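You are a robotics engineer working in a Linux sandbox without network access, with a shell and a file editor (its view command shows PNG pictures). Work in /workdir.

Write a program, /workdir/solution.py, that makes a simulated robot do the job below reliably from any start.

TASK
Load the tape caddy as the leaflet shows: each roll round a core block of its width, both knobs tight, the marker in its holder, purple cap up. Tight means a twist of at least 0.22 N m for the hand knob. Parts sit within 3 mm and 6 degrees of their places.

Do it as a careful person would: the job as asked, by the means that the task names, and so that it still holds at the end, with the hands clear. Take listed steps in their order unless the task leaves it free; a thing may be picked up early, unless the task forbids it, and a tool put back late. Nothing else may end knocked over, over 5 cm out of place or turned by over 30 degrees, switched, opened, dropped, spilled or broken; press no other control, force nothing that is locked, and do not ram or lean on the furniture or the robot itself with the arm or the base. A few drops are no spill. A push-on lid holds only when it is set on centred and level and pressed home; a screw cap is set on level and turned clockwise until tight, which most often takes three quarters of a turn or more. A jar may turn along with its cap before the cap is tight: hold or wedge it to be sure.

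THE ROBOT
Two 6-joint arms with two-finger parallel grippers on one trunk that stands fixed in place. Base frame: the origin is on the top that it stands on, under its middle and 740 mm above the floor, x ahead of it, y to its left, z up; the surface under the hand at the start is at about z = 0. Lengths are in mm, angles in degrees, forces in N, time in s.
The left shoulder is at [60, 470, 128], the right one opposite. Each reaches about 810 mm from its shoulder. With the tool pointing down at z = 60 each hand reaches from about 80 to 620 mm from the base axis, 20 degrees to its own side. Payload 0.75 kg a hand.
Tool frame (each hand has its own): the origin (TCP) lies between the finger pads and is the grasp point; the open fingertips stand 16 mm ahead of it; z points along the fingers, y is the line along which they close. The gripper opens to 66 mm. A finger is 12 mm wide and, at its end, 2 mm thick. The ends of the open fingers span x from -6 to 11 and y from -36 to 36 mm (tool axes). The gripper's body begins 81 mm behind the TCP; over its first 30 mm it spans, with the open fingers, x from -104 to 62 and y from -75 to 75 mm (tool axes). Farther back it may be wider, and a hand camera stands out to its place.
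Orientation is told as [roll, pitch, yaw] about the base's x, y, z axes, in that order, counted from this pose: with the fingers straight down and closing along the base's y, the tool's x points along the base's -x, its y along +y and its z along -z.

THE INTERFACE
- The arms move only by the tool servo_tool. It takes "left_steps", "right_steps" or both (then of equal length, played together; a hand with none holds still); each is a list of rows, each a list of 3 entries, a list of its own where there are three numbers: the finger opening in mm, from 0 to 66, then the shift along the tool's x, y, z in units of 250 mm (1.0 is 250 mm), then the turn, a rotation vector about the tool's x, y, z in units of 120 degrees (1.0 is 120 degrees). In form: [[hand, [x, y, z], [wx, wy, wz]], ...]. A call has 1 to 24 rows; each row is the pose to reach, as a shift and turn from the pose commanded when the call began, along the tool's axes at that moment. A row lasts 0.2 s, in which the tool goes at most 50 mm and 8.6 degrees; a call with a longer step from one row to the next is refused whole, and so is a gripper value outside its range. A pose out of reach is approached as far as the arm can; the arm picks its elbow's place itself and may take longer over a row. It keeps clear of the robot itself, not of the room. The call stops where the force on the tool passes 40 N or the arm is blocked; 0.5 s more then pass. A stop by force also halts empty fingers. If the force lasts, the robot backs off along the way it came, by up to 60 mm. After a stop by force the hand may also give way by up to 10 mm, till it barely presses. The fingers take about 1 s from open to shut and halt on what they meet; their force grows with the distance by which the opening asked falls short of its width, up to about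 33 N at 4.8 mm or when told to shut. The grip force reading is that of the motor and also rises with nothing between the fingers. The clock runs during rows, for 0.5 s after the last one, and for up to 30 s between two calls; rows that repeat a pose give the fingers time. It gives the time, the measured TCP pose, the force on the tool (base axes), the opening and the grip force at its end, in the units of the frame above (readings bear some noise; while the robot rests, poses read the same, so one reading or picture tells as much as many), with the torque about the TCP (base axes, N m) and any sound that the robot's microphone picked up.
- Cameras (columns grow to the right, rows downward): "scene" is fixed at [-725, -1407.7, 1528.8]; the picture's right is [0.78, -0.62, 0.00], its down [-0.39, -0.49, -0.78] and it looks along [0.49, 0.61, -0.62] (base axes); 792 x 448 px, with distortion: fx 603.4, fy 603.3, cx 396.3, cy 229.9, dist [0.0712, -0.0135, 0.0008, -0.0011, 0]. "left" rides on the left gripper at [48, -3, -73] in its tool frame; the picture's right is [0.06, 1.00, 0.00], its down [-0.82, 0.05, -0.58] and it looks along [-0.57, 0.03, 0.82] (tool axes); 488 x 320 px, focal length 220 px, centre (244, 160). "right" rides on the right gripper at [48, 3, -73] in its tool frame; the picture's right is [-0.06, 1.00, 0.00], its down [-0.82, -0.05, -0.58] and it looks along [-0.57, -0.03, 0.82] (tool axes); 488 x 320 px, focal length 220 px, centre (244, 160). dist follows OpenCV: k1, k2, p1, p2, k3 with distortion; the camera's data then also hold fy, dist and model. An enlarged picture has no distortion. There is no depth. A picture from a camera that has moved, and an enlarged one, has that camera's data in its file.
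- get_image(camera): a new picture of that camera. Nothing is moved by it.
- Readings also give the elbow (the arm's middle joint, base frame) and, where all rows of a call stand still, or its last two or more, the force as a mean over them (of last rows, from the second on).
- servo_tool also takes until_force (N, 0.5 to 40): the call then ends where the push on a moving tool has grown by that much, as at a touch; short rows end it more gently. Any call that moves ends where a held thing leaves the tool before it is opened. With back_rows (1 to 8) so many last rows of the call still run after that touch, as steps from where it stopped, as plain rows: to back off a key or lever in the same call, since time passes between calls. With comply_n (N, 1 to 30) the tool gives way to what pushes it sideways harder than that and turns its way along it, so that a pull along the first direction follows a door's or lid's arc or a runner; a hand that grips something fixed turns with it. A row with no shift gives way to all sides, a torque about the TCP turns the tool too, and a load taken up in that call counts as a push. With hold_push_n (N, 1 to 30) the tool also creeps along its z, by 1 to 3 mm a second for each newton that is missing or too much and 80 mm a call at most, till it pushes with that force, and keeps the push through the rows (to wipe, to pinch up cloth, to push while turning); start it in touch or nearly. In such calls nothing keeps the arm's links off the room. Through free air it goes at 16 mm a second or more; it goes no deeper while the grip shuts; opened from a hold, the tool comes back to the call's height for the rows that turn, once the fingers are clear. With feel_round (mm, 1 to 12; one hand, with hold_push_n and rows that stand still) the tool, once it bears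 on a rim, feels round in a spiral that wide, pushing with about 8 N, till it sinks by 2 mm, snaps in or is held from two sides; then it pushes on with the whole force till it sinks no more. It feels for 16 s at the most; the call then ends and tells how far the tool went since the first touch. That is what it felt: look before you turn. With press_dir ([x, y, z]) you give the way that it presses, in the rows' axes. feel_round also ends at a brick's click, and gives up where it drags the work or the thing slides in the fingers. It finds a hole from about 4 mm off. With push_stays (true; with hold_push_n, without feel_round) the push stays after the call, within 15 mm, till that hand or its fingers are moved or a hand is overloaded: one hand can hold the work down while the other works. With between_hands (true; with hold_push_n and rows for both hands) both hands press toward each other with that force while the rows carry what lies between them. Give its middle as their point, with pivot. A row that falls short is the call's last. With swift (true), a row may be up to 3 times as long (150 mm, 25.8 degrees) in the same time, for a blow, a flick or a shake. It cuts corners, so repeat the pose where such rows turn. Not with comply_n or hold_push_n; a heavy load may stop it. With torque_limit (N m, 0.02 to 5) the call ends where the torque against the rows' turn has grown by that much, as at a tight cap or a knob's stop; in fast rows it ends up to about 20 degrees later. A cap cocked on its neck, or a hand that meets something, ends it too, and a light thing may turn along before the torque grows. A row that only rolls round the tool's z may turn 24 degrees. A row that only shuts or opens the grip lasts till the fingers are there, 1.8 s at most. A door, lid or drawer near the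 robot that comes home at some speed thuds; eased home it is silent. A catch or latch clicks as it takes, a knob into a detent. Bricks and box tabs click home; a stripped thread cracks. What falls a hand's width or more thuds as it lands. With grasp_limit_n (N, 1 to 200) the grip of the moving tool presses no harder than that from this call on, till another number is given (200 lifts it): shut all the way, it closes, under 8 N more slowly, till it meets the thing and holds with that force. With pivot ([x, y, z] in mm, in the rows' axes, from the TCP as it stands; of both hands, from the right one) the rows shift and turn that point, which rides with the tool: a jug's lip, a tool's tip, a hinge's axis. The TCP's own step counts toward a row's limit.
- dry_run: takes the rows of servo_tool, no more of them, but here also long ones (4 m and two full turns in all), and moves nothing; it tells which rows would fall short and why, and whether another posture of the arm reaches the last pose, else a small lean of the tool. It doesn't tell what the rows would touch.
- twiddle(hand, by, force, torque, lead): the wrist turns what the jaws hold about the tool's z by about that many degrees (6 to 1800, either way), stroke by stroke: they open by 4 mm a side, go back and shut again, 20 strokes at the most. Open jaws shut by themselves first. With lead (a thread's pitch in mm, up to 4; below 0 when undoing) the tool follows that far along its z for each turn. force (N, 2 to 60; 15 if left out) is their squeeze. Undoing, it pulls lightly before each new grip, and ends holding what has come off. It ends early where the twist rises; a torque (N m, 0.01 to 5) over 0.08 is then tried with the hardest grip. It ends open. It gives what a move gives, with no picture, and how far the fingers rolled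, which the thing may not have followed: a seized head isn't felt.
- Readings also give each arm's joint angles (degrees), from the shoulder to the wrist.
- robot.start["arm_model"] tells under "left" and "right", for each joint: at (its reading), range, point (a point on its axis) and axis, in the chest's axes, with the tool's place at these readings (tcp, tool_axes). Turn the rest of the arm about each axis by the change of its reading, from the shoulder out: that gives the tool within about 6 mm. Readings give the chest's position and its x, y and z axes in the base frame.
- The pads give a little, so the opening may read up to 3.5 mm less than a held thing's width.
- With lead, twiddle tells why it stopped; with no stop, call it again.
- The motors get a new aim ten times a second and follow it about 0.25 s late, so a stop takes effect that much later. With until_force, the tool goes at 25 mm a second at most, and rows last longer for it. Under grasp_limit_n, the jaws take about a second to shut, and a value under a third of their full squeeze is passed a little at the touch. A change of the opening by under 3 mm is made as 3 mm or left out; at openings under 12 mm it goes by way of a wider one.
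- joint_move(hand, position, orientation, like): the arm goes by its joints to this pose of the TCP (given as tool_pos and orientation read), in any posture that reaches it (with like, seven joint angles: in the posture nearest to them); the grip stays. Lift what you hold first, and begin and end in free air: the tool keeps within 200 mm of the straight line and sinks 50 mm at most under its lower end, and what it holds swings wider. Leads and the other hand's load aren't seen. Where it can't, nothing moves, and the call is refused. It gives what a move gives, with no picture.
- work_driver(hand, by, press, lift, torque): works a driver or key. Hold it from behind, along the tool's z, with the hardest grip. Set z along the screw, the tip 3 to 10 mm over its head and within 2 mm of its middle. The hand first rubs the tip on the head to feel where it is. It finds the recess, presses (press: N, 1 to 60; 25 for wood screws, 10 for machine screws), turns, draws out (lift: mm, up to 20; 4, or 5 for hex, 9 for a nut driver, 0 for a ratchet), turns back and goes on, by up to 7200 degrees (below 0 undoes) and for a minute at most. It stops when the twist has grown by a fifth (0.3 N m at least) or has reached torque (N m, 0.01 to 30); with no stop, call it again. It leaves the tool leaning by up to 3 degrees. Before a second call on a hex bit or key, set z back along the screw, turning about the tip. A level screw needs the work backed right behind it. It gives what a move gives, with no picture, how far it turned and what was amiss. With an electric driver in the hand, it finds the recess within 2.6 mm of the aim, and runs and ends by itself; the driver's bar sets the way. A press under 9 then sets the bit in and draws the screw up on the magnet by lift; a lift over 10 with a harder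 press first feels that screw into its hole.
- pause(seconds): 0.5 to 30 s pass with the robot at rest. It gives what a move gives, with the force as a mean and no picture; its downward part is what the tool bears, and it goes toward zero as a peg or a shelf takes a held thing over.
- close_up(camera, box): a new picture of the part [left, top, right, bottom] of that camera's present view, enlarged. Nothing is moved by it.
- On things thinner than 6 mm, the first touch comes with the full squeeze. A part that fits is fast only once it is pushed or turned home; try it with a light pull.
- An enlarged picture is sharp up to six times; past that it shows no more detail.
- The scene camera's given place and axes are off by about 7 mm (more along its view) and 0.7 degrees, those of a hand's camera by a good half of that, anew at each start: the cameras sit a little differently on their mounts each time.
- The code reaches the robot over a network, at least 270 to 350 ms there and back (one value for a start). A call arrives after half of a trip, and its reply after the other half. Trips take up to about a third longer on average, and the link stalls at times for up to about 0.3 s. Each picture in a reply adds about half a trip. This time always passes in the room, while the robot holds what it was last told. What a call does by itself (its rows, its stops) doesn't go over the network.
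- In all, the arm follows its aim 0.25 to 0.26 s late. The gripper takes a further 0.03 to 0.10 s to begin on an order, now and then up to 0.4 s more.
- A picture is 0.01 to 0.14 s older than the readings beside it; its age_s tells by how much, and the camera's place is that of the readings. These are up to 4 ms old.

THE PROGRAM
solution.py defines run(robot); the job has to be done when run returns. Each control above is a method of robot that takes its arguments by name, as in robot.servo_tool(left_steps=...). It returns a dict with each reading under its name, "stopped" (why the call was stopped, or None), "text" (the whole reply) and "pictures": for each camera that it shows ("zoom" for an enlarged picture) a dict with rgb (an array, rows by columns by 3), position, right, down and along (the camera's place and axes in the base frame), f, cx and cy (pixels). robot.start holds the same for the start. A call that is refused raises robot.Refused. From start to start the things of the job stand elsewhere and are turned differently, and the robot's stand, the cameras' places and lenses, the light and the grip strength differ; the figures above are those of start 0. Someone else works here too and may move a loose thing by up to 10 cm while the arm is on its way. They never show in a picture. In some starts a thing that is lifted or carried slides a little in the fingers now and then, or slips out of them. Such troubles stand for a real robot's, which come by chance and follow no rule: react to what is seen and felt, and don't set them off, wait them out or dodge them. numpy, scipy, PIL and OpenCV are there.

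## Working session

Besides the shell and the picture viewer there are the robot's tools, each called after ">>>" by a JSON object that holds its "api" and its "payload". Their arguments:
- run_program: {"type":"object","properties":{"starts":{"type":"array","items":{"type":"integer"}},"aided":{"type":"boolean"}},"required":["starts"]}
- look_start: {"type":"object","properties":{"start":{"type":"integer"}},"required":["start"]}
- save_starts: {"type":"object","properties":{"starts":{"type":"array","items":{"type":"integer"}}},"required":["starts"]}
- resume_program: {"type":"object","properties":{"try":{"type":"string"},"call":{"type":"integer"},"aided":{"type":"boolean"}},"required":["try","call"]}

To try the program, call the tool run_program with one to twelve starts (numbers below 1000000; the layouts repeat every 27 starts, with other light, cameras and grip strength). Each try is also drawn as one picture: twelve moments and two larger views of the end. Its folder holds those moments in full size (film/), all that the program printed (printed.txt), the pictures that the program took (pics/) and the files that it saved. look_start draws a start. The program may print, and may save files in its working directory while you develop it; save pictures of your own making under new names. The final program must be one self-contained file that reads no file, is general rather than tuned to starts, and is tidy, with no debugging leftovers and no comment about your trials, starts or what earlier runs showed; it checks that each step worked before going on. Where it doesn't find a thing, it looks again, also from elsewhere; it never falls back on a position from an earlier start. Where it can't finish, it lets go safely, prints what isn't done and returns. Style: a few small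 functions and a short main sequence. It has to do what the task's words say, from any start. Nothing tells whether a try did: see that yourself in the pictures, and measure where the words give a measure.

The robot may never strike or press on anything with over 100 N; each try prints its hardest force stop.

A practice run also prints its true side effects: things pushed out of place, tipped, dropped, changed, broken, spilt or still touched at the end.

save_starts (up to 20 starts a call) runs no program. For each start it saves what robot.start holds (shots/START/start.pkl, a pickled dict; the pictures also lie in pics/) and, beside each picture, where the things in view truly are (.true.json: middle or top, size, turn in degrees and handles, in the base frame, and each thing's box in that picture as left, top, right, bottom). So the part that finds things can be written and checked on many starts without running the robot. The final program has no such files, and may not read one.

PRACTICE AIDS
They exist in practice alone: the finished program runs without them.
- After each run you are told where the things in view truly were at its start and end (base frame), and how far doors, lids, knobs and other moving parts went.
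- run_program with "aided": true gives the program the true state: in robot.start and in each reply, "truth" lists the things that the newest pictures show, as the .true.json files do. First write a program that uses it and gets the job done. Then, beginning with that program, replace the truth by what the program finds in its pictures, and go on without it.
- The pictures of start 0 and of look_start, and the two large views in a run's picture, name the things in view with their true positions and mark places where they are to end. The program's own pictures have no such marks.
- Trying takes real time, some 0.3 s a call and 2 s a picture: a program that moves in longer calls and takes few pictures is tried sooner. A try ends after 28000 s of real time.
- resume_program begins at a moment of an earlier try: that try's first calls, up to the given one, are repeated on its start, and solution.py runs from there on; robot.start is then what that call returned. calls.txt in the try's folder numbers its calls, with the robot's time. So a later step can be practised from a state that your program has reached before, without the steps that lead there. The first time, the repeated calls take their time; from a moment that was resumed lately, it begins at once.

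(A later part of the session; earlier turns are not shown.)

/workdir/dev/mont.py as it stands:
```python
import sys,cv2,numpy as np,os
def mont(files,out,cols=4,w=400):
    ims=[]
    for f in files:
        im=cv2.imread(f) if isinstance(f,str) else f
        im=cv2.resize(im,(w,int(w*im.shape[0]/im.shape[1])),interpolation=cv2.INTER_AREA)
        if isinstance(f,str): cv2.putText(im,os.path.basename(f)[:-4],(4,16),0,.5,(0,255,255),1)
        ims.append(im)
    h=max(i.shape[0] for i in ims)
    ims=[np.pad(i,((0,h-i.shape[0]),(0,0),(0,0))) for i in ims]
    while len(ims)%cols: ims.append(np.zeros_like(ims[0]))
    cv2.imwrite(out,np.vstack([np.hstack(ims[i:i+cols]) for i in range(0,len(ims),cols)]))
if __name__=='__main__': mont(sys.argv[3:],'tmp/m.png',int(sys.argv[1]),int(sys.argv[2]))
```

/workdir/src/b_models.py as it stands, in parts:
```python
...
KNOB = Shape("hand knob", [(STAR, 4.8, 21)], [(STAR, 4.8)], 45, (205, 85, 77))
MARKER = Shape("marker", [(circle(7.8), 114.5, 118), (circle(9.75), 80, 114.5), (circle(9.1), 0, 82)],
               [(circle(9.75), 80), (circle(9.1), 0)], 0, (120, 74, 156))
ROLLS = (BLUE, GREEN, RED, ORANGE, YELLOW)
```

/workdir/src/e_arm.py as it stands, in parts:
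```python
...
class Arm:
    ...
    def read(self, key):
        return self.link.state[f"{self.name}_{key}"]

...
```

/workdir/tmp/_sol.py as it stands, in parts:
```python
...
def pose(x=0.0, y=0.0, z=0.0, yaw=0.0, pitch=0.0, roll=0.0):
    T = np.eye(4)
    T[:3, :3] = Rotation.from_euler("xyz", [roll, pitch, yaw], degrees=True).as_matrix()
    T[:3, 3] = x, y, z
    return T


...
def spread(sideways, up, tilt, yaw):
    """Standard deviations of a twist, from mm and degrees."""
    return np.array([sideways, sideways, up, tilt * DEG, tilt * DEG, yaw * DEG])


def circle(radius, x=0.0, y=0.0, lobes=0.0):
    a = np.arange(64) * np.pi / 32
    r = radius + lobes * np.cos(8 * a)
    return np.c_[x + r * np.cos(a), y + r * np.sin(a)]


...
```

```bash
cd /workdir && cat src/g_scene.py src/h_handle.py src/i_job.py
```

```text
# ---------------------------------------------------------------- the scene

# Poses to look from: x, distance to the arm's own side, z, yaw toward the middle, pitch.
CADDY_LOOKS = np.array([(250, 90, 250, 0, 0), (330, 150, 240, 70, 0), (390, 100, 210, 90, 0), (390, 70, 200, 125, 0),
                        (380, 160, 220, 90, -20), (350, 50, 200, 45, 0), (270, 10, 190, -10, 0), (240, 40, 210, 20, 15)])
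TABLE_LOOKS = np.array([(200, 130, 250, -10, 0), (190, 290, 280, 0, 0), (320, 290, 280, 0, 0), (430, 330, 230, 0, 0),
                        (340, 310, 260, -85, 0), (310, 400, 260, 100, 0), (330, 300, 260, 165, 0)])
ELSEWHERE = (-25, 25, 10, 15, 0)
REST = (280, 350, 260, 45, 0)
TABLE = (60, 620, -580, 580)
LOOSE = [THICK] * 3 + [THIN] * 2 + list(ROLLS) + [YOKE, KNOB, KNOB, MARKER]
HAND = (((-15, -75, -111), (15, 75, -81)), ((25, -22, -111), (62, 22, -62)),
        ((-104, -22, -135), (-60, 22, -95)), ((-35, -35, -230), (35, 35, -111)))


def posture(arm, x, y, z, yaw, pitch):
    return pose(x, arm.side * y, z, -arm.side * yaw, pitch) @ DOWN


def hand_hulls(gap):
    boxes = [np.vstack([np.c_[-np.eye(3), low], np.c_[np.eye(3), np.negative(high)]]) for low, high in HAND]
    return finger_hulls(gap, 0) + boxes


def overlap(a, b):
    """Do two parts claim the same room?"""
    points = apply(inv(a.pose) @ b.pose, b.shape.cloud * [1, 1, 0] + [0, 0, 12])
    return ((points @ a.shape.hulls[0][:, :3].T + a.shape.hulls[0][:, 3]).max(1) < -3).any()


class Scene:
    """Both arms and all that they have seen."""

    def __init__(self, robot):
        link = Link(robot)
        self.arms = self.left, self.right = Arm(link, "left"), Arm(link, "right")
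        self.caddy, self.parts, self.loaded = None, [], []

    def partner(self, arm):
        return self.left if arm is self.right else self.right

    def others(self, part):
        return [other for other in self.parts if other is not part]

    def level(self, points):
        """The height of what a part would stand on."""
        height = np.zeros(points.shape[:-1])
        for part in self.parts:
            if part.shape in (TRAY, CADDY):
                over = (np.abs(apply(inv(part.pose), points)[..., :2]) < part.shape.outline[0]).all(-1)
                height[over] = TRAY_FLOOR if part.shape is TRAY else PLATE_TOP
        return height

    def clearance(self, arm, tools, gap, ignored=None):
        """The least distance of the hand, and of what it holds, from everything else at these poses."""
        cloud = np.vstack([apply(part.pose, part.shape.cloud) for part in self.parts if part not in (arm.held, ignored)])
        bodies = [(np.eye(4), hull) for hull in hand_hulls(gap)]
        bodies += [(arm.grip, hull) for hull in arm.held.shape.hulls] if arm.held else []
        return min((apply(inv(tool @ frame), cloud) @ hull[:, :3].T + hull[:, 3]).max(1).min()
                   for tool in tools for frame, hull in bodies)

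    def travel(self, arm, goal):
        """Rise as far as needed, cross over and come down to goal."""
        start = arm.tool()
        lowest = max(start[2, 3], goal[2, 3])
        for height in np.arange(lowest, max(lowest + 1, 330), 8):
            ends = [raised(T, height - T[2, 3]) for T in (start, goal)]
            if not self.parts or self.clearance(arm, ends[:1] + arm.path(*ends, 20), arm.asked_gap) > 18:
                break
        for waypoint in (*ends, goal):
            if np.linalg.norm(twist_to(arm.tool(), waypoint) / spread(12, 10, 3, 3)) > 1:
                arm.move(waypoint)

    def rest(self, arm):
        """Take the arm back to its own side."""
        if arm.side * arm.tool()[1, 3] < REST[1] - 80:
            self.travel(arm, posture(arm, *REST))

    def tour(self, arm, looks):
        self.rest(self.partner(arm))
        self.travel(arm, posture(arm, *looks[0]))
        views = [arm.look()]
        for look in looks[1:]:
            arm.move(posture(arm, *look))
            views.append(arm.look())
        return views

    def look_again(self, looks):
        """New pictures by both arms, from other poses than at first."""
        return self.tour(self.right, looks + ELSEWHERE) + self.tour(self.left, looks + ELSEWHERE)

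    def look_at(self, arm, T, turn):
        """A picture of the place T from above, with the hand turned by so much from the arm's bearing."""
        self.rest(self.partner(arm))
        self.travel(arm, pose(*T[:2, 3], 220, arm.bearing(T) + turn) @ pose(-60) @ DOWN)
        return arm.look()

    def find(self, shapes, views, area, others, guesses=()):
        """Those of the shapes that the views show standing within area, clear of the other parts."""
        tries = [Part(shape, T) for shape in dict.fromkeys(shapes)
                 for T in [*guesses, *candidates(views, shape, area, self.level, shapes.count(shape) + 3)]]
        ratings = {part: rating(part, views, others) for part in tries}
        found, solid = [], [other for other in others if other.shape not in (TRAY, CADDY)]
        for part in sorted(tries, key=ratings.get, reverse=True):
            wanted = sum(other.shape is part.shape for other in found) < shapes.count(part.shape)
            if wanted and ratings[part] > 0.45 and not any(overlap(part, b) or overlap(b, part) for b in solid + found):
                found.append(part)
                note("found", part.shape.name, part.pose[:3, 3], yaw_of(part.pose), ratings[part], face_colour(views, part, others))  #DBG
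        return found

    def missing(self):
        shapes = [part.shape for part in self.parts]
        return [shape for shape in dict.fromkeys(LOOSE) for _ in range(LOOSE.count(shape) - shapes.count(shape))]

    def survey(self):
        """Calibrate on the caddy, then find the trays and every loose part."""
        tours = {arm: self.tour(arm, np.vstack([CADDY_LOOKS, TABLE_LOOKS])) for arm in (self.right, self.left)}
        near = [view for tour in tours.values() for view in tour[:len(CADDY_LOOKS)]]
        self.caddy = calibrate(self.arms, near) or calibrate(self.arms, near + self.look_again(CADDY_LOOKS))
        if not self.caddy:
            raise Trouble("the caddy was not found")
        self.parts, views = [self.caddy], tours[self.right] + tours[self.left]
        for view in views:
            view.update()
        for arm, tour in tours.items():
            area = (230, 530, 300 * arm.side - 120, 300 * arm.side + 120)
            self.parts.append(Part(TRAY, candidates(tour, TRAY, area, lambda grid: 0, 1)[0]))
            rating(self.parts[-1], tour, self.parts)
        self.parts += self.find(LOOSE, views, TABLE, self.parts)
        refine(self.arms, views, [part for part in self.parts if part.shape not in (TRAY, MARKER)], (3, 2, 1.5, 1))
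        for arm in self.arms: note(arm.name, arm.errors[:8] / DEG, arm.errors[8:11], arm.errors[11:] / DEG)  #DBG
        note("caddy", self.caddy.pose[:3, 3], yaw_of(self.caddy.pose))  #DBG
        if self.missing():
            self.parts += self.find(self.missing(), self.look_again(TABLE_LOOKS), TABLE, self.parts)
        if self.missing():
            raise Trouble("not found: " + ", ".join(shape.name for shape in self.missing()))

    def search(self, arm, part):
        """Look for a part round its last place, then all over the table."""
        (x, y), shapes = part.pose[:2, 3], [part.shape]
        others = [other for other in self.others(part) if other not in self.loaded or other.shape is part.shape]
        guesses = [part.pose @ pose(yaw=yaw) for yaw in range(0, part.shape.period or 1, 15)]
        views = [self.look_at(arm, part.pose, turn) for turn in (0, 50, -50)]
        found = (self.find(shapes, views, (x - 130, x + 130, y - 130, y + 130), others, guesses)
                 or self.find(shapes, self.look_again(np.vstack([CADDY_LOOKS[:3], TABLE_LOOKS])), TABLE, others))
        if not found:
            raise Trouble(f"the {part.shape.name} was not found standing anywhere")
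        part.pose = found[0].pose

    def confirm(self, arm, part, needed):
        """Look at a standing part again and tell whether it is still there; if not, search for it."""
        probe, view = Part(part.shape, part.pose), arm.look()
        there = (value := rating(probe, [view], self.others(part))) > needed
        show(view, [probe], "confirm")  #DBG
        note("confirm", part.shape.name, value, twist_to(part.pose, probe.pose) / spread(1, 1, 1, 1))  #DBG
        if there:
            part.pose = probe.pose
        else:
            self.search(arm, part)
        return there

    def move_caddy(self, where):
        motion = where @ inv(self.caddy.pose)
        for part in [self.caddy] + self.loaded:
            part.pose = motion @ part.pose

    def caddy_in(self, view):
        """The caddy's pose as this view shows it, or None if it isn't there."""
        probe = Part(CADDY, self.caddy.pose)
        match = fit(probe, [view], self.others(self.caddy), spread(2, 0.1, 0.02, 1))
        note("caddy_in", match, twist_to(self.caddy.pose, probe.pose) / spread(1, 1, 1, 1))  #DBG
        if match < 0.5:
            show(view, [probe], "caddy")  #DBG
            return None
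        if np.linalg.norm(twist_to(self.caddy.pose, probe.pose) / spread(2, 2, 1, 1)) > 1:
            self.move_caddy(probe.pose)
        return probe.pose

    def search_caddy(self, arm):
        """Find the caddy anew with an empty hand."""
        views = self.tour(arm, CADDY_LOOKS[:4] + ELSEWHERE)
        tries = [Part(CADDY, T) for T in [self.caddy.pose, *candidates(views, CADDY, CADDY_AREA, lambda grid: 0, 3)]]
        matches = [fit(probe, views, [], spread(8, 0.1, 0.02, 5), (10, 6, 4, 2.5, 1.5, 1)) for probe in tries]
        note("search_caddy", np.array(matches))  #DBG
        self.move_caddy(tries[np.argmax(matches)].pose)


# ---------------------------------------------------------------- handling

# How each kind of part is held: width between the fingers, depth of the fingertips, lean of the hand.
GRASPS = {THICK: (34, 20, 20), THIN: (34, 15, 20), YOKE: (32, 10, 15), KNOB: (32, 14, 0), MARKER: (19, 24, 15),
          **{shape: (shape.radius - 38, 17, 26 if shape is GREEN else 0) for shape in ROLLS}}
SPOTS = ((205, 0), (195, 50), (195, -50), (175, 0), (190, 100), (190, -100))


def holds(shape, arm, lean):
    """Poses of the tool in a part's frame; a roll is taken by its wall."""
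    width, bite, _ = GRASPS[shape]
    along = {YOKE: -38, KNOB: 0}.get(shape, PAD_X)
    aside = -arm.side * (shape.radius - width / 2) if shape in ROLLS else 0
    pads = pose(along, aside, shape.top - bite / 2, pitch=-lean) @ DOWN @ pose(z=bite / 2 - 16)
    return [pose(yaw=yaw) @ pads for yaw in np.arange(22.5 if shape is KNOB else 0, 360, shape.period or 15)]


def best_hold(scene, arm, part, leans, gap):
    """The hold in reach that has most room and turns the wrist least, or None."""
    def cost(hold):
        tool = part.pose @ hold
        room = scene.clearance(arm, [tool, tool @ pose(z=-30)], gap, part)
        return np.inf if room < 1 else abs(wrapped(yaw_of(tool @ DOWN) - arm.bearing(tool))) - 25 * min(room, 8)

    for lean in leans:
        for hold in sorted(holds(part.shape, arm, lean), key=cost)[:8]:
            if cost(hold) < np.inf and arm.reaches(part.pose @ hold) and arm.reaches(part.pose @ hold @ pose(z=-50)):
                return hold
    return None


def gripping(arm, part):
    return abs(arm.gap() + 1 - GRASPS[part.shape][0]) < 5


def regard(scene, arm):
    """Measure how the part lies in the hand; gives the picture."""
    view, part = arm.look(), arm.held
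    slips = [pose()] + [pose(*(way * axis)) for way in (-3, 3) for axis in np.eye(3)] + [pose(pitch=-7), pose(pitch=7)]
    for _ in range(4):
        starts = [view.tool @ slip @ inv(view.tool) @ part.pose for slip in slips]
        match = best_fit(part, [view], scene.others(part), spread(4, 4, 4, 4), starts)
        if match > 0.78:
            break
    note("regard", part.shape.name, match, twist_to(arm.grip, inv(view.tool) @ part.pose) / spread(1, 1, 1, 1), arm.gap())  #DBG
    show(view, [part], "regard")  #DBG
    if match < 0.62 or not gripping(arm, part):
        raise Trouble(f"the {part.shape.name} does not lie in the hand as it should")
    arm.grip = inv(view.tool) @ part.pose
    return view


def approach(scene, arm, part, leans):
    """Bring the open hand over the part, watching that it stays put; gives the tool's pose on it, or None."""
    gap = GRASPS[part.shape][0] + 20
    for needed in (0.55, 0.45, 0.4, 0.4):
        scene.rest(scene.partner(arm))
        hold = best_hold(scene, arm, part, leans, gap)
        if hold is None:
            return None
        note("pick", arm.name, part.shape.name, (part.pose @ hold)[:3, 3], yaw_of(part.pose @ hold @ DOWN))  #DBG
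        arm.asked_gap = OPEN
        scene.travel(arm, part.pose @ hold @ pose(z=-85))
        if scene.confirm(arm, part, needed):
            arm.asked_gap = gap
            arm.move(part.pose @ hold @ pose(z=-36), step=20)
            if scene.confirm(arm, part, needed):
                return part.pose @ hold
    raise Trouble(f"the {part.shape.name} could not be made out")


def pick(scene, arm, part, leans):
    """Take the part up; False if this arm has no hold on it."""
    tool = approach(scene, arm, part, leans)
    if tool is None:
        return False
    if arm.feel(tool @ pose(z=-9), within=4) > 9 or arm.feel(tool) > 6:
        raise Trouble(f"the fingers met something on their way to the {part.shape.name}")
    arm.jaws(0)
    note("gap", arm.gap(), arm.read("grip_force"))  #DBG
    if not gripping(arm, part):
        raise Trouble(f"the fingers missed the {part.shape.name}")
    arm.held, arm.grip = part, inv(arm.tool()) @ part.pose
    arm.rise(105 if part.shape is MARKER else 45)
    regard(scene, arm)
    return True


def tool_for(arm, place, heading):
    """The tool's pose that brings the held part to place, with the hand turned about to heading."""
    turn, period = wrapped(heading - yaw_of(place @ inv(arm.grip) @ DOWN)), arm.held.shape.period
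    return place @ pose(yaw=turn - wrapped(turn, period) if period else turn) @ inv(arm.grip)


def release(arm, by):
    arm.held = None
    arm.jaws(arm.gap() + by)
    arm.move(raised(arm.tool(), 30), step=10)


def set_down(scene, arm):
    """Put the held part on a free spot of the table that both arms reach."""
    part = arm.held
    scene.rest(scene.partner(arm))
    goals = [tool_for(arm, pose(x, y, 0, 90), -90 * arm.side) for x, y in SPOTS]
    for goal in sorted(goals, key=lambda goal: -min(scene.clearance(arm, [goal], OPEN), 25)):
        scene.travel(arm, raised(goal, 60))
        arm.move(raised(goal, 25), step=15)
        if arm.feel(raised(goal, -3), within=4.5) < 12:
            part.pose = pose(*part.pose[:2, 3], 0, yaw_of(part.pose))
            release(arm, 16)
            return
    raise Trouble(f"there is no free spot for the {part.shape.name}")


def fetch(scene, arm, part):
    """Get the part into this arm's hand, by way of the table if the arm can't take it as it stands."""
    for _ in range(3):
        for giver in scene.arms:
            if giver.held and giver is not arm:
                set_down(scene, giver)
        if arm.held or arm.side * part.pose[1, 3] > -110 and pick(scene, arm, part, [GRASPS[part.shape][2]]):
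            return
        nearer = scene.left if part.pose[1, 3] > 0 else scene.right
        giver = next((hand for hand in (nearer, scene.partner(nearer)) if pick(scene, hand, part, [0, 20, -20, 35])), None)
        if giver is None:
            break
        set_down(scene, giver)
    raise Trouble(f"the {part.shape.name} is out of reach")


def line_up(scene, arm, spot, heading, entry):
    """Bring the held part to rest at the height entry over its spot on the caddy; gives the tool's pose on that spot."""
    hover = entry + 22 if arm.held.shape is MARKER else max(entry + 22, STUD_TOP + 20 - spot[2, 3])
    scene.rest(scene.partner(arm))
    scene.travel(arm, raised(tool_for(arm, scene.caddy.pose @ spot, heading), hover))
    caddy = scene.caddy_in(regard(scene, arm))
    if caddy is None:
        scene.search_caddy(scene.partner(arm))
        raise Trouble("the caddy was not where it had been")
    if hover > entry + 30:
        arm.move(raised(tool_for(arm, caddy @ spot, heading), entry + 20), step=25)
        regard(scene, arm)
    goal = tool_for(arm, caddy @ spot, heading)
    snap(scene, "before settle")  #DBG
    arm.settle(raised(goal, entry))
    snap(scene, "settled")  #DBG
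    return goal


def seated(scene, arm, part, spot):
    """Look at a part that has been let go, if need be from several sides, and tell whether it sits on its spot."""
    views = [arm.look()]
    for turn in (0, 50, None):
        caddy = scene.caddy_in(views[-1])
        place = (scene.caddy.pose if caddy is None else caddy) @ spot
        part.pose = place
        match = fit(part, views, scene.parts, spread(2, 5, 2, 5))
        miss = twist_to(place, part.pose)
        show(views[-1], [part, scene.caddy], "placed")  #DBG
        note("placed", part.shape.name, match, miss / spread(1, 1, 1, 1))  #DBG
        if match > 0.6 and (np.abs(miss) < spread(4, 4.5, 4, 5)).all():
            return True
        if turn is not None:
            views.append(scene.look_at(arm, place, turn))
    return False


def insert(scene, arm, part, spot):
    """Lower a part onto its rod or studs, round its block or into its holder."""
    fetch(scene, arm, part)
    if part.shape is MARKER:
        heading, mouth = arm.bearing(scene.caddy.pose @ spot), HOLDER_TOP
    else:
        heading = yaw_of(scene.caddy.pose) - 90 * arm.side
        mouth = spot[2, 3] + part.shape.top if part.shape in ROLLS else STUD_TOP
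    goal = line_up(scene, arm, spot, heading, mouth + 7 - spot[2, 3])
    palm_room = goal[2, 3] + 81 / -goal[2, 2] - STUD_TOP
    early = max(-3, 4 - palm_room) if part.shape in (THICK, THIN) else -3
    if arm.feel(raised(goal, early), within=4.5) > 14:
        arm.look()  #DBG
        raise Trouble(f"the {part.shape.name} did not go down")
    snap(scene, "lowered")  #DBG
    release(arm, 11)
    arm.move(raised(arm.tool(), max(STUD_TOP + 40 - arm.tool()[2, 3], 20)), step=25)
    if not seated(scene, arm, part, spot):
        raise Trouble(f"the {part.shape.name} does not sit in its place")


# ---------------------------------------------------------------- the knobs

TWIST = 0.3


def start_thread(scene, arm, knob, spot):
    """Set the held knob on its stud and give it a first turn under a light push."""
    heading = arm.bearing(scene.caddy.pose @ spot) + 145
    spot = pose(*spot[:2, 3], STUD_TOP, heading + 22.5 - yaw_of(scene.caddy.pose))
    arm.move(raised(line_up(scene, arm, spot, heading, 6), -8), step=3)
    height, track = knob.pose[2, 3], []
    for _ in range(3):
        arm.roll(101, 10, torque_limit=TWIST)
        track.append(knob.pose[:3, 3])
    wander = np.linalg.norm((track - np.mean(track, axis=0))[:, :2], axis=1).max()
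    note("thread", height - knob.pose[2, 3], wander, np.ravel(track - (scene.caddy.pose @ spot)[:3, 3]))  #DBG
    if height - knob.pose[2, 3] < 0.35 or wander > 1.4:
        arm.roll(-((heading + 22 - yaw_of(arm.tool() @ DOWN)) % 360), 16)
        raise Trouble("the knob's thread did not take")


def regrip(scene, arm, knob):
    """Let go of the knob, wind the wrist back by whole lobes, look at the knob and take it again."""
    arm.held = None
    arm.jaws(58)
    back = 45 * round((135 - wrapped(yaw_of(arm.tool() @ DOWN) - arm.bearing(knob.pose))) / 45)
    arm.roll(-back, abs(back) // 22 + 1)
    heading, view = yaw_of(arm.tool() @ DOWN), arm.look()
    starts = [pose(*knob.pose[:3, 3], heading + yaw) for yaw in (22.5, 7.5, 37.5)]
    match = best_fit(knob, [view], [], spread(1.5, 3, 0.1, 8), starts)
    show(view, [knob], "knob")  #DBG
    note("knob", match, knob.pose[:3, 3], (inv(view.tool) @ knob.pose)[:3, 3])  #DBG
    if match < 0.6:
        raise Trouble("the knob is not on its stud")
    hold = pose(*knob.pose[:2, 3], knob.pose[2, 3] + 23, heading + wrapped(yaw_of(knob.pose) + 22.5 - heading, 45)) @ DOWN
    if (np.abs(twist_to(arm.tool(), hold)) > spread(2.5, 4, 3, 10)).any():
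        arm.settle(hold, within=1.3)
    arm.jaws(0)


def fasten(scene, arm, knob, spot):
    """Screw a knob down until it stands on the yoke and twice withstands the twist."""
    if arm.held or np.linalg.norm((inv(scene.caddy.pose @ spot) @ knob.pose)[:3, 3] / [5, 5, 12]) > 1:
        fetch(scene, arm, knob)
        start_thread(scene, arm, knob, spot)
    else:
        heading = arm.bearing(knob.pose) + 135
        arm.asked_gap = OPEN
        scene.travel(arm, pose(*knob.pose[:2, 3], knob.pose[2, 3] + 55, heading) @ DOWN)
    for _ in range(14):
        regrip(scene, arm, knob)
        snap(scene, "regripped")  #DBG
        tight = arm.roll(225, 24, torque_limit=TWIST) and arm.roll(24, 12, torque_limit=TWIST)
        if tight and knob.pose[2, 3] < YOKE_TOP + 3.5:
            note("tight", knob.pose[2, 3], [t["centre"] for t in arm.link.robot.log[-1][2].get("truth", []) if "knob" in t["name"]])  #DBG
            release(arm, 24)
            return
    raise Trouble("the knob did not get tight")


# ---------------------------------------------------------------- the job

LEFT_ROD, RIGHT_ROD = (ROD_X, ROD_Y), (ROD_X, -ROD_Y)
# The leaflet's steps: the part, its place on the caddy and its height over the plate.
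LEAFLET = ((THICK, LEFT_ROD, 0), (THIN, RIGHT_ROD, 0), (BLUE, LEFT_ROD, 0), (GREEN, RIGHT_ROD, 0),
           (THICK, LEFT_ROD, 50), (THICK, RIGHT_ROD, 25), (RED, LEFT_ROD, 50), (ORANGE, RIGHT_ROD, 25),
           (THIN, RIGHT_ROD, 75), (YELLOW, RIGHT_ROD, 75), (YOKE, (ROD_X, 0), SHOULDER_TOP - PLATE_TOP),
           (KNOB, LEFT_ROD, YOKE_TOP - PLATE_TOP), (KNOB, RIGHT_ROD, YOKE_TOP - PLATE_TOP), (MARKER, (HOLDER_X, 0), 0))
# Where the aim is put at each attempt, from the measured place.
AIMS = ((0, 0), (0, 0), (1.3, 0), (-1.3, 0), (0, 1.3), (0, -1.3))


def recover(scene, part):
    """Get the hand clear after a mishap, and find the part again unless it is still well held."""
    arm = min(scene.arms, key=lambda arm: (not arm.held, np.linalg.norm(twist_to(arm.tool(), part.pose)[:3])))
    if arm.held and gripping(arm, part):
        arm.rise(30)
        try:
            regard(scene, arm)
            return
        except Trouble:
            set_down(scene, arm)
    else:
        release(arm, 12)
    scene.search(arm, part)


def load(scene, shape, point, height):
    """Carry out one step of the leaflet, trying again where something goes wrong."""
    arm = scene.left if point[1] > 0 else scene.right
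    loose = [part for part in scene.parts if part.shape is shape and part not in scene.loaded]
    part = min(loose, key=lambda part: arm.side * part.pose[0, 3])
    for aim in AIMS:
        try:
            (fasten if shape is KNOB else insert)(scene, arm, part, pose(*np.add(point, aim), PLATE_TOP + height, 90))
            scene.loaded.append(part)
            return
        except Trouble as trouble:
            print(f"Trying again: {trouble}")
            note("TROUBLE", trouble)  #DBG
            snap(scene, "trouble")  #DBG
            recover(scene, part)
    raise Trouble(f"the {shape.name} could not be put in its place")


def withdraw(scene):
    """Put down what is still held and take both hands clear."""
    for arm in sorted(scene.arms, key=lambda arm: not arm.held):
        try:
            if arm.held:
                set_down(scene, arm)
            scene.rest(arm)
        except Trouble as trouble:
            print(f"The {arm.name} hand is not clear: {trouble}")


def run(robot):
    scene = Scene(robot)
    try:
        scene.survey()
        for step in LEAFLET:
            snap(scene, f"step {len(scene.loaded)}")  #DBG
            load(scene, *step)
        print("The caddy is loaded.")
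    except Trouble as trouble:
        left = ", ".join(shape.name for shape, _, _ in LEAFLET[len(scene.loaded):])
        print(f"Not finished: {trouble}. Not in place: {left}.")
        note("GAVE UP", trouble)  #DBG
    withdraw(scene)
```

```bash
cd /workdir && cat dev/dbg.py dev/build.py dev/lg.sh; cat dev/e11.py
```

```text
# ---- dev only
import pickle, time, traceback
_out=[]; _link=[None]
def note(*a):
    with np.printoptions(precision=2,suppress=True,linewidth=200):
        _out.append(f"[{_link[0].n if _link[0] else 0} {_link[0].t if _link[0] else 0:.0f}] "+' '.join(f'{x:.2f}' if isinstance(x,float) else str(x) for x in a))
class Log:
    def __init__(s,robot):
        s.r=robot; s.log=[]; s.Refused=robot.Refused; s.start=robot.start; s.n=0; s.t=0; s.add('start',{},robot.start); _link[0]=s; s.snaps={}
    def add(s,n,k,r):
        d={a:b for a,b in r.items() if a not in('pictures',)}
        d['pictures']={c:{a:b for a,b in p.items() if a!='rgb'} for c,p in r.get('pictures',{}).items()}
        s.log.append((n,k,d)); s.t=r.get('t',s.t)
    def __getattr__(s,n):
        def f(**k):
            r=getattr(s.r,n)(**k); s.n+=1; s.add(n,k,r); return r
        return f
def dev_wrap(fn):
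    def run(robot):
        rb=Log(robot)
        try: fn(rb)
        except Exception: note(traceback.format_exc()); print(traceback.format_exc()[-600:])
        finally:
            pickle.dump(rb.log,open('log.pkl','wb')); pickle.dump(rb.snaps,open('snaps.pkl','wb')); open('out.txt','w').write('\n'.join(_out)+'\n')
    return run
SHAPES={s.name:s for s in LOOSE+[CADDY,TRAY]}
def snap(scene,label):
    L=_link[0]; P=scene.parts
    L.snaps[L.n]=dict(label=label,parts=[(p.shape.name,p.pose.copy()) for p in P],loaded=[P.index(p) for p in scene.loaded],extra={k:v for k,v in vars(scene).items() if isinstance(v,(int,float,str))},
        arms=[dict(errors=a.errors.copy(),asked_gap=a.asked_gap,grip=a.grip,held=P.index(a.held) if a.held else None,model=a.model,chest=a.chest) for a in scene.arms])
    note('SNAP',label)
def restore(robot,run,n):
    s=pickle.load(open(f'/workdir/runs/{run}/snaps.pkl','rb'))[n]
    robot.start=dict(robot.start); robot.start['arm_model']={h:a['model'] for h,a in zip(('left','right'),s['arms'])}; robot.start.setdefault('chest position',s['arms'][0]['chest'])
    robot.log[0][2]['arm_model']=robot.start['arm_model']; robot.n=n; robot.first=n
    scene=Scene(robot); scene.parts=[Part(SHAPES[k],T) for k,T in s['parts']]; scene.caddy=scene.parts[0]; scene.loaded=[scene.parts[i] for i in s['loaded']] if 'loaded' in s else [p for p in scene.parts[3:] if np.linalg.norm(p.pose[:2,3]-scene.caddy.pose[:2,3])<100]
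    for a,d in zip(scene.arms,s['arms']):
        a.errors,a.asked_gap,a.grip,a.doubt=d['errors'],d['asked_gap'],d['grip'],2.0; a.held=None if d['held'] is None else scene.parts[d['held']]
    return scene
def show(view,parts,label):
    import os; os.makedirs('ov',exist_ok=True); k=2
    pickle.dump(dict(image=view.image.round().astype(np.uint8),camera=view.camera,tool=view.tool,gap=view.gap,focal=view.focal,centre=view.centre,fingers=view.fingers,parts=[(p.shape.name,p.pose) for p in parts]),open(f'ov/{_link[0].n:04d}_{label}.pkl','wb'))
    im=cv2.resize(np.clip(view.image[:,:,::-1],0,255).astype(np.uint8),None,fx=k,fy=k,interpolation=cv2.INTER_CUBIC)
    for p in parts:
        X=apply(p.pose,p.shape.edges(apply(inv(p.pose),view.camera[:3,3]))[0]); X=X[view.shows(X,parts)]
        for u in view.project(X)[0]: cv2.circle(im,(int((u[0]+.5)*k),int((u[1]+.5)*k)),1,(255,0,255),-1)
    cv2.imwrite(f'ov/{_link[0].n:04d}_{label}.jpg',im)
def brief(r): return ' | '.join(l for l in r['text'].split('\n') if not l.startswith(('left_','chest','right_')))
def go_on(scene):
    try:
        for step in LEAFLET[len(scene.loaded):]:
            snap(scene,f"step {len(scene.loaded)}"); load(scene,*step)
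    except Trouble as t: note('GAVE UP',t); print(t)
    withdraw(scene)
# build.py [final | experiment.py]
import sys,glob
src=''.join(open(f).read() for f in sorted(glob.glob('/workdir/src/*.py')))
if sys.argv[1:]==['final']:
    src=''.join(l for l in src.splitlines(True) if '#DBG' not in l)
else:
    src+=open('/workdir/dev/dbg.py').read()+''.join(open(f).read() for f in sys.argv[1:])+'\nrun=dev_wrap(run)\n'
compile(src,'solution.py','exec'); open('/workdir/solution.py','w').write(src.rstrip()+'\n')
#!/bin/bash
# lg.sh run [from-pattern] : condensed log
sed -n "/${2:-caddy \[}/,\$p" /workdir/runs/$1/out.txt | grep -v -E '^\[[0-9 ]*\] (found|SNAP (bef|sett|low)|confirm .* 0\.[789][0-9] |gap )' | sed -E 's/ +/ /g; s/\[ /[/g' | cut -c1-160
def run(robot):
    go_on(restore(robot,'011_start0',464))
```

```bash
cd /workdir; ls runs; ls bak; nproc; ls runs/018_start0 runs/018_start0/ov
```

```text
002_start1
003_start6
004_start0
005_start0
005_start4
006_start0
007_start0
008_start10
008_start12
008_start2
008_start7
009_start0
009_start2
010_start0
010_start2
011_start0
011_start2
012_start0
013_start0
014_start0
015_start0
016_start0
017_start0
018_start0
src_v1
2
runs/018_start0:
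calls.txt
film
film.png
log.pkl
out.txt
ov
pics
printed.txt
snaps.pkl
solution.py

runs/018_start0/ov:
0469_confirm.jpg
0469_confirm.pkl
0471_confirm.jpg
0471_confirm.pkl
0476_regard.jpg
0476_regard.pkl
0489_confirm.jpg
0489_confirm.pkl
0491_confirm.jpg
0491_confirm.pkl
0496_regard.jpg
0496_regard.pkl
0500_regard.jpg
0500_regard.pkl
0509_knob.jpg
0509_knob.pkl
0514_knob.jpg
0514_knob.pkl
0519_knob.jpg
0519_knob.pkl
0524_knob.jpg
0524_knob.pkl
0529_knob.jpg
0529_knob.pkl
0534_knob.jpg
0534_knob.pkl
0539_knob.jpg
0539_knob.pkl
0546_knob.jpg
0546_knob.pkl
0551_knob.jpg
0551_knob.pkl
0563_confirm.jpg
0563_confirm.pkl
0565_confirm.jpg
0565_confirm.pkl
0570_regard.jpg
0570_regard.pkl
0573_regard.jpg
0573_regard.pkl
0583_knob.jpg
0583_knob.pkl
0588_knob.jpg
0588_knob.pkl
0593_knob.jpg
0593_knob.pkl
0598_knob.jpg
0598_knob.pkl
0603_knob.jpg
0603_knob.pkl
0608_knob.jpg
0608_knob.pkl
0615_knob.jpg
0615_knob.pkl
0620_knob.jpg
0620_knob.pkl
0625_knob.jpg
0625_knob.pkl
0634_confirm.jpg
0634_confirm.pkl
0636_confirm.jpg
0636_confirm.pkl
0641_regard.jpg
0641_regard.pkl
0645_regard.jpg
0645_regard.pkl
0652_placed.jpg
0652_placed.pkl
```

```bash
cd /workdir && cp -r src bak/src_v2 && python3 - <<'E'
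import re
def sub(f,a,b):
    s=open(f).read(); assert a in s,(f,a); open(f,'w').write(s.replace(a,b))
sub('src/b_models.py','''[(circle(7.8), 114.5, 118), (circle(9.75), 80, 114.5), (circle(9.1), 0, 82)],
               [(circle(9.75), 80), (circle(9.1), 0)], 0,''','''[(circle(7.8), 114.5, 118), (circle(9.75), 80, 114.5), (circle(9.1), 0, 80)],
               [(circle(9.1), 0)], 0,''')
sub('src/h_handle.py','spread(4, 4.5, 4, 5)','spread(4, 6, 4, 5)')
sub('src/h_handle.py','knob.pose[2, 3] + 23,','knob.pose[2, 3] + 22,')
E
python3 dev/build.py; python3 dev/mont.py 2 976 runs/018_start0/ov/0641_regard.jpg runs/018_start0/ov/0652_placed.jpg
```

```text
(no output)
```

View /workdir/tmp/m.png

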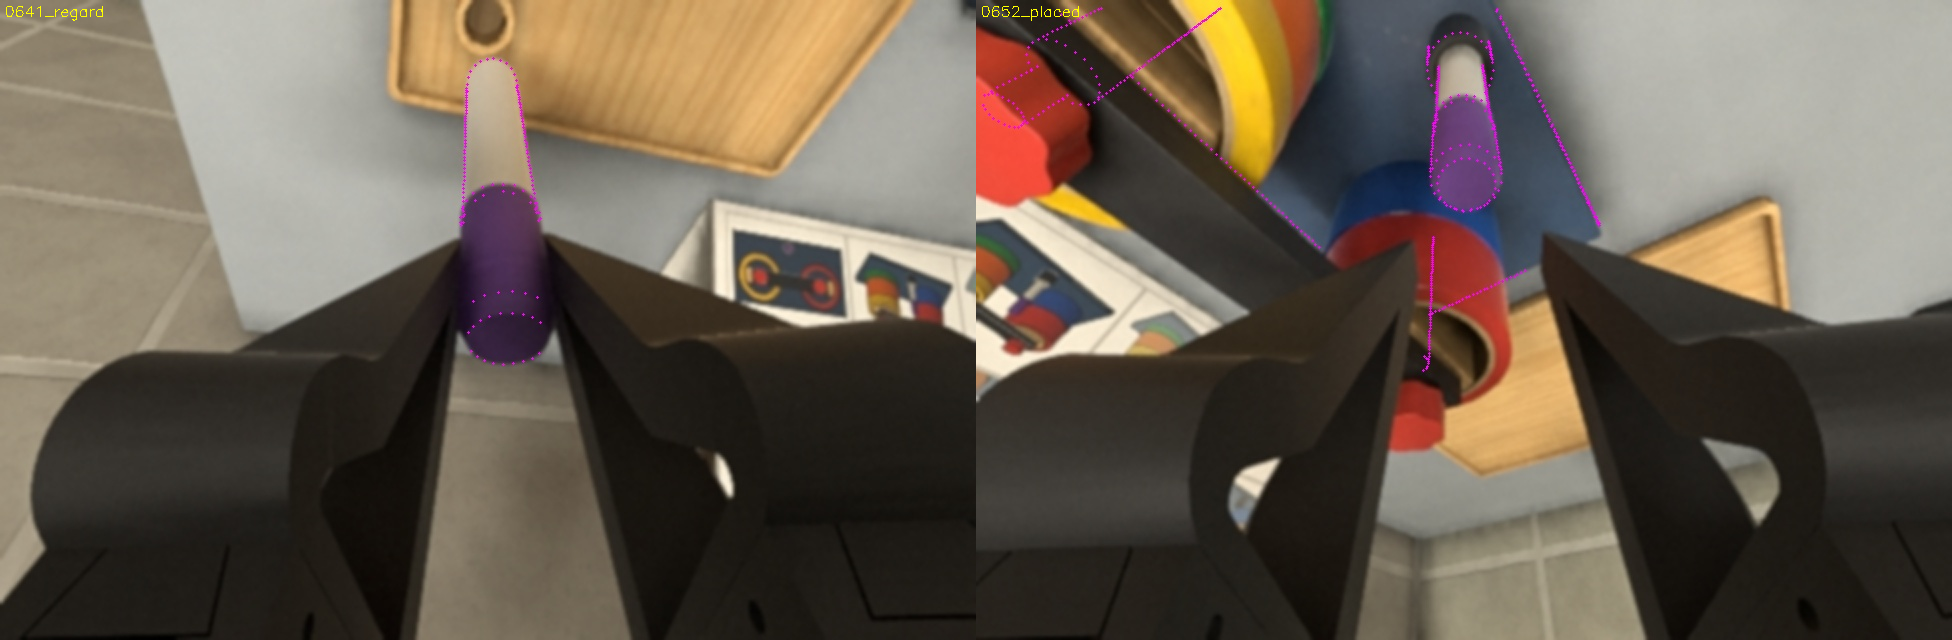

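>>> {"api": "run_program", "payload": {"starts": [1,3]}}

```text
start 1: the program ran to its end; ended at 1368 s after 744 calls; force stops 0; side effects: none; picture: runs/019_start1/film.png
truly, at the start (base frame, mm): caddy base middle [387.0, -10.0, 72.0], turned -93.0 degrees; thick core block middle [131.0, -243.0, 25.0], turned 163.0 degrees; blue court tape middle [263.0, 240.0, 31.0], turned -90.0 degrees; thin core block middle [446.0, -235.0, 19.0], turned -90.0 degrees; green court tape middle [320.0, 360.0, 19.0], turned -90.0 degrees; thick core block middle [310.0, -235.0, 31.0], turned -90.0 degrees; red court tape middle [453.0, 360.0, 31.0], turned -90.0 degrees; thick core block middle [514.0, -235.0, 31.0], turned -90.0 degrees; orange court tape middle [493.0, 240.0, 31.0], turned -90.0 degrees; thin core block middle [378.0, -235.0, 19.0], turned -90.0 degrees; yellow court tape middle [378.0, 240.0, 19.0], turned -90.0 degrees; carrying yoke middle [348.0, -318.0, 13.0], turned 0.0 degrees; chalk marker middle [508.0, -380.0, 65.0], turned -90.0 degrees; hand knob middle [361.0, -381.0, 17.0], turned -173.0 degrees; hand knob middle [392.0, -476.0, 11.0], turned 19.0 degrees; parts tray middle [378.0, 300.0, 8.0], turned -90.0 degrees
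truly, at the end (base frame, mm): caddy base middle [386.0, -9.0, 72.0], turned -92.0 degrees; thick core block middle [406.0, 65.0, 43.0], turned 88.0 degrees; blue court tape middle [405.0, 65.0, 43.0], turned -115.0 degrees; green court tape middle [399.0, -85.0, 31.0], turned -134.0 degrees; thick core block middle [406.0, 66.0, 93.0], turned -93.0 degrees; red court tape middle [404.0, 66.0, 93.0], turned -166.0 degrees; thick core block middle [400.0, -84.0, 68.0], turned -91.0 degrees; orange court tape middle [399.0, -83.0, 68.0], turned -133.0 degrees; thin core block middle [400.0, -84.0, 106.0], turned -94.0 degrees; yellow court tape middle [399.0, -84.0, 106.0], turned -106.0 degrees; carrying yoke middle [403.0, -9.0, 128.0], turned 87.0 degrees; chalk marker middle [327.0, -7.0, 77.0], turned -43.0 degrees; hand knob middle [406.0, 65.0, 145.0], turned 85.0 degrees; hand knob middle [401.0, -84.0, 145.0], turned -130.0 degrees; parts tray middle [378.0, 300.0, 8.0], turned -90.0 degrees; parts tray middle [380.0, -295.0, 13.0], turned -91.0 degrees
Trying again: the blue tape did not go down
Trying again: the blue tape did not go down
Trying again: the blue tape did not go down
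Trying again: the blue tape did not go down
Trying again: the knob's thread did not take
The caddy is loaded.

start 3: the program ran to its end; ended at 1140 s after 657 calls; force stops 0; side effects: none; picture: runs/019_start3/film.png
truly, at the start (base frame, mm): caddy base middle [396.0, 3.0, 72.0], turned -85.0 degrees; thick core block middle [161.0, -252.0, 25.0], turned -96.0 degrees; blue court tape middle [253.0, 237.0, 31.0], turned -91.0 degrees; thin core block middle [446.0, -235.0, 19.0], turned -90.0 degrees; green court tape middle [312.0, 356.0, 19.0], turned -91.0 degrees; thick core block middle [310.0, -235.0, 31.0], turned -90.0 degrees; red court tape middle [445.0, 353.0, 31.0], turned -91.0 degrees; thick core block middle [514.0, -235.0, 31.0], turned -90.0 degrees; orange court tape middle [483.0, 232.0, 31.0], turned -91.0 degrees; thin core block middle [378.0, -235.0, 19.0], turned -90.0 degrees; yellow court tape middle [368.0, 235.0, 19.0], turned -91.0 degrees; carrying yoke middle [326.0, -326.0, 13.0], turned 8.0 degrees; chalk marker middle [508.0, -380.0, 65.0], turned -90.0 degrees; hand knob middle [388.0, -402.0, 17.0], turned -60.0 degrees; parts tray middle [378.0, -300.0, 13.0], turned -90.0 degrees; parts tray middle [369.0, 294.0, 8.0], turned -91.0 degrees
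truly, at the end (base frame, mm): caddy base middle [396.0, 3.0, 72.0], turned -85.0 degrees; blue court tape middle [405.0, 79.0, 43.0], turned -114.0 degrees; green court tape middle [419.0, -69.0, 31.0], turned -127.0 degrees; thick core block middle [407.0, 80.0, 93.0], turned -88.0 degrees; red court tape middle [405.0, 80.0, 93.0], turned -145.0 degrees; thick core block middle [421.0, -69.0, 68.0], turned -84.0 degrees; orange court tape middle [421.0, -69.0, 68.0], turned -119.0 degrees; thin core block middle [421.0, -70.0, 106.0], turned -83.0 degrees; yellow court tape middle [420.0, -69.0, 106.0], turned -115.0 degrees; carrying yoke middle [414.0, 4.0, 128.0], turned 95.0 degrees; chalk marker middle [508.0, -378.0, 65.0], turned -91.0 degrees; hand knob middle [387.0, -398.0, 17.0], turned -61.0 degrees; hand knob middle [407.0, 80.0, 146.0], turned 95.0 degrees; parts tray middle [379.0, -296.0, 13.0], turned -91.0 degrees; parts tray middle [369.0, 295.0, 8.0], turned -91.0 degrees
Trying again: servo_tool was refused: row 1 steps farther than a row can; nothing moved
Trying again: servo_tool was refused: row 1 steps farther than a row can; nothing moved
Trying again: servo_tool was refused: row 1 steps farther than a row can; nothing moved
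Trying again: the knob is not on its stud
Not finished: the left arm was stopped: stopped in row 6 (left hand): the arm was blocked (upper arm on something outside); the commanded pose is now the measured one. Not in place: hand knob, hand knob, marker.
```

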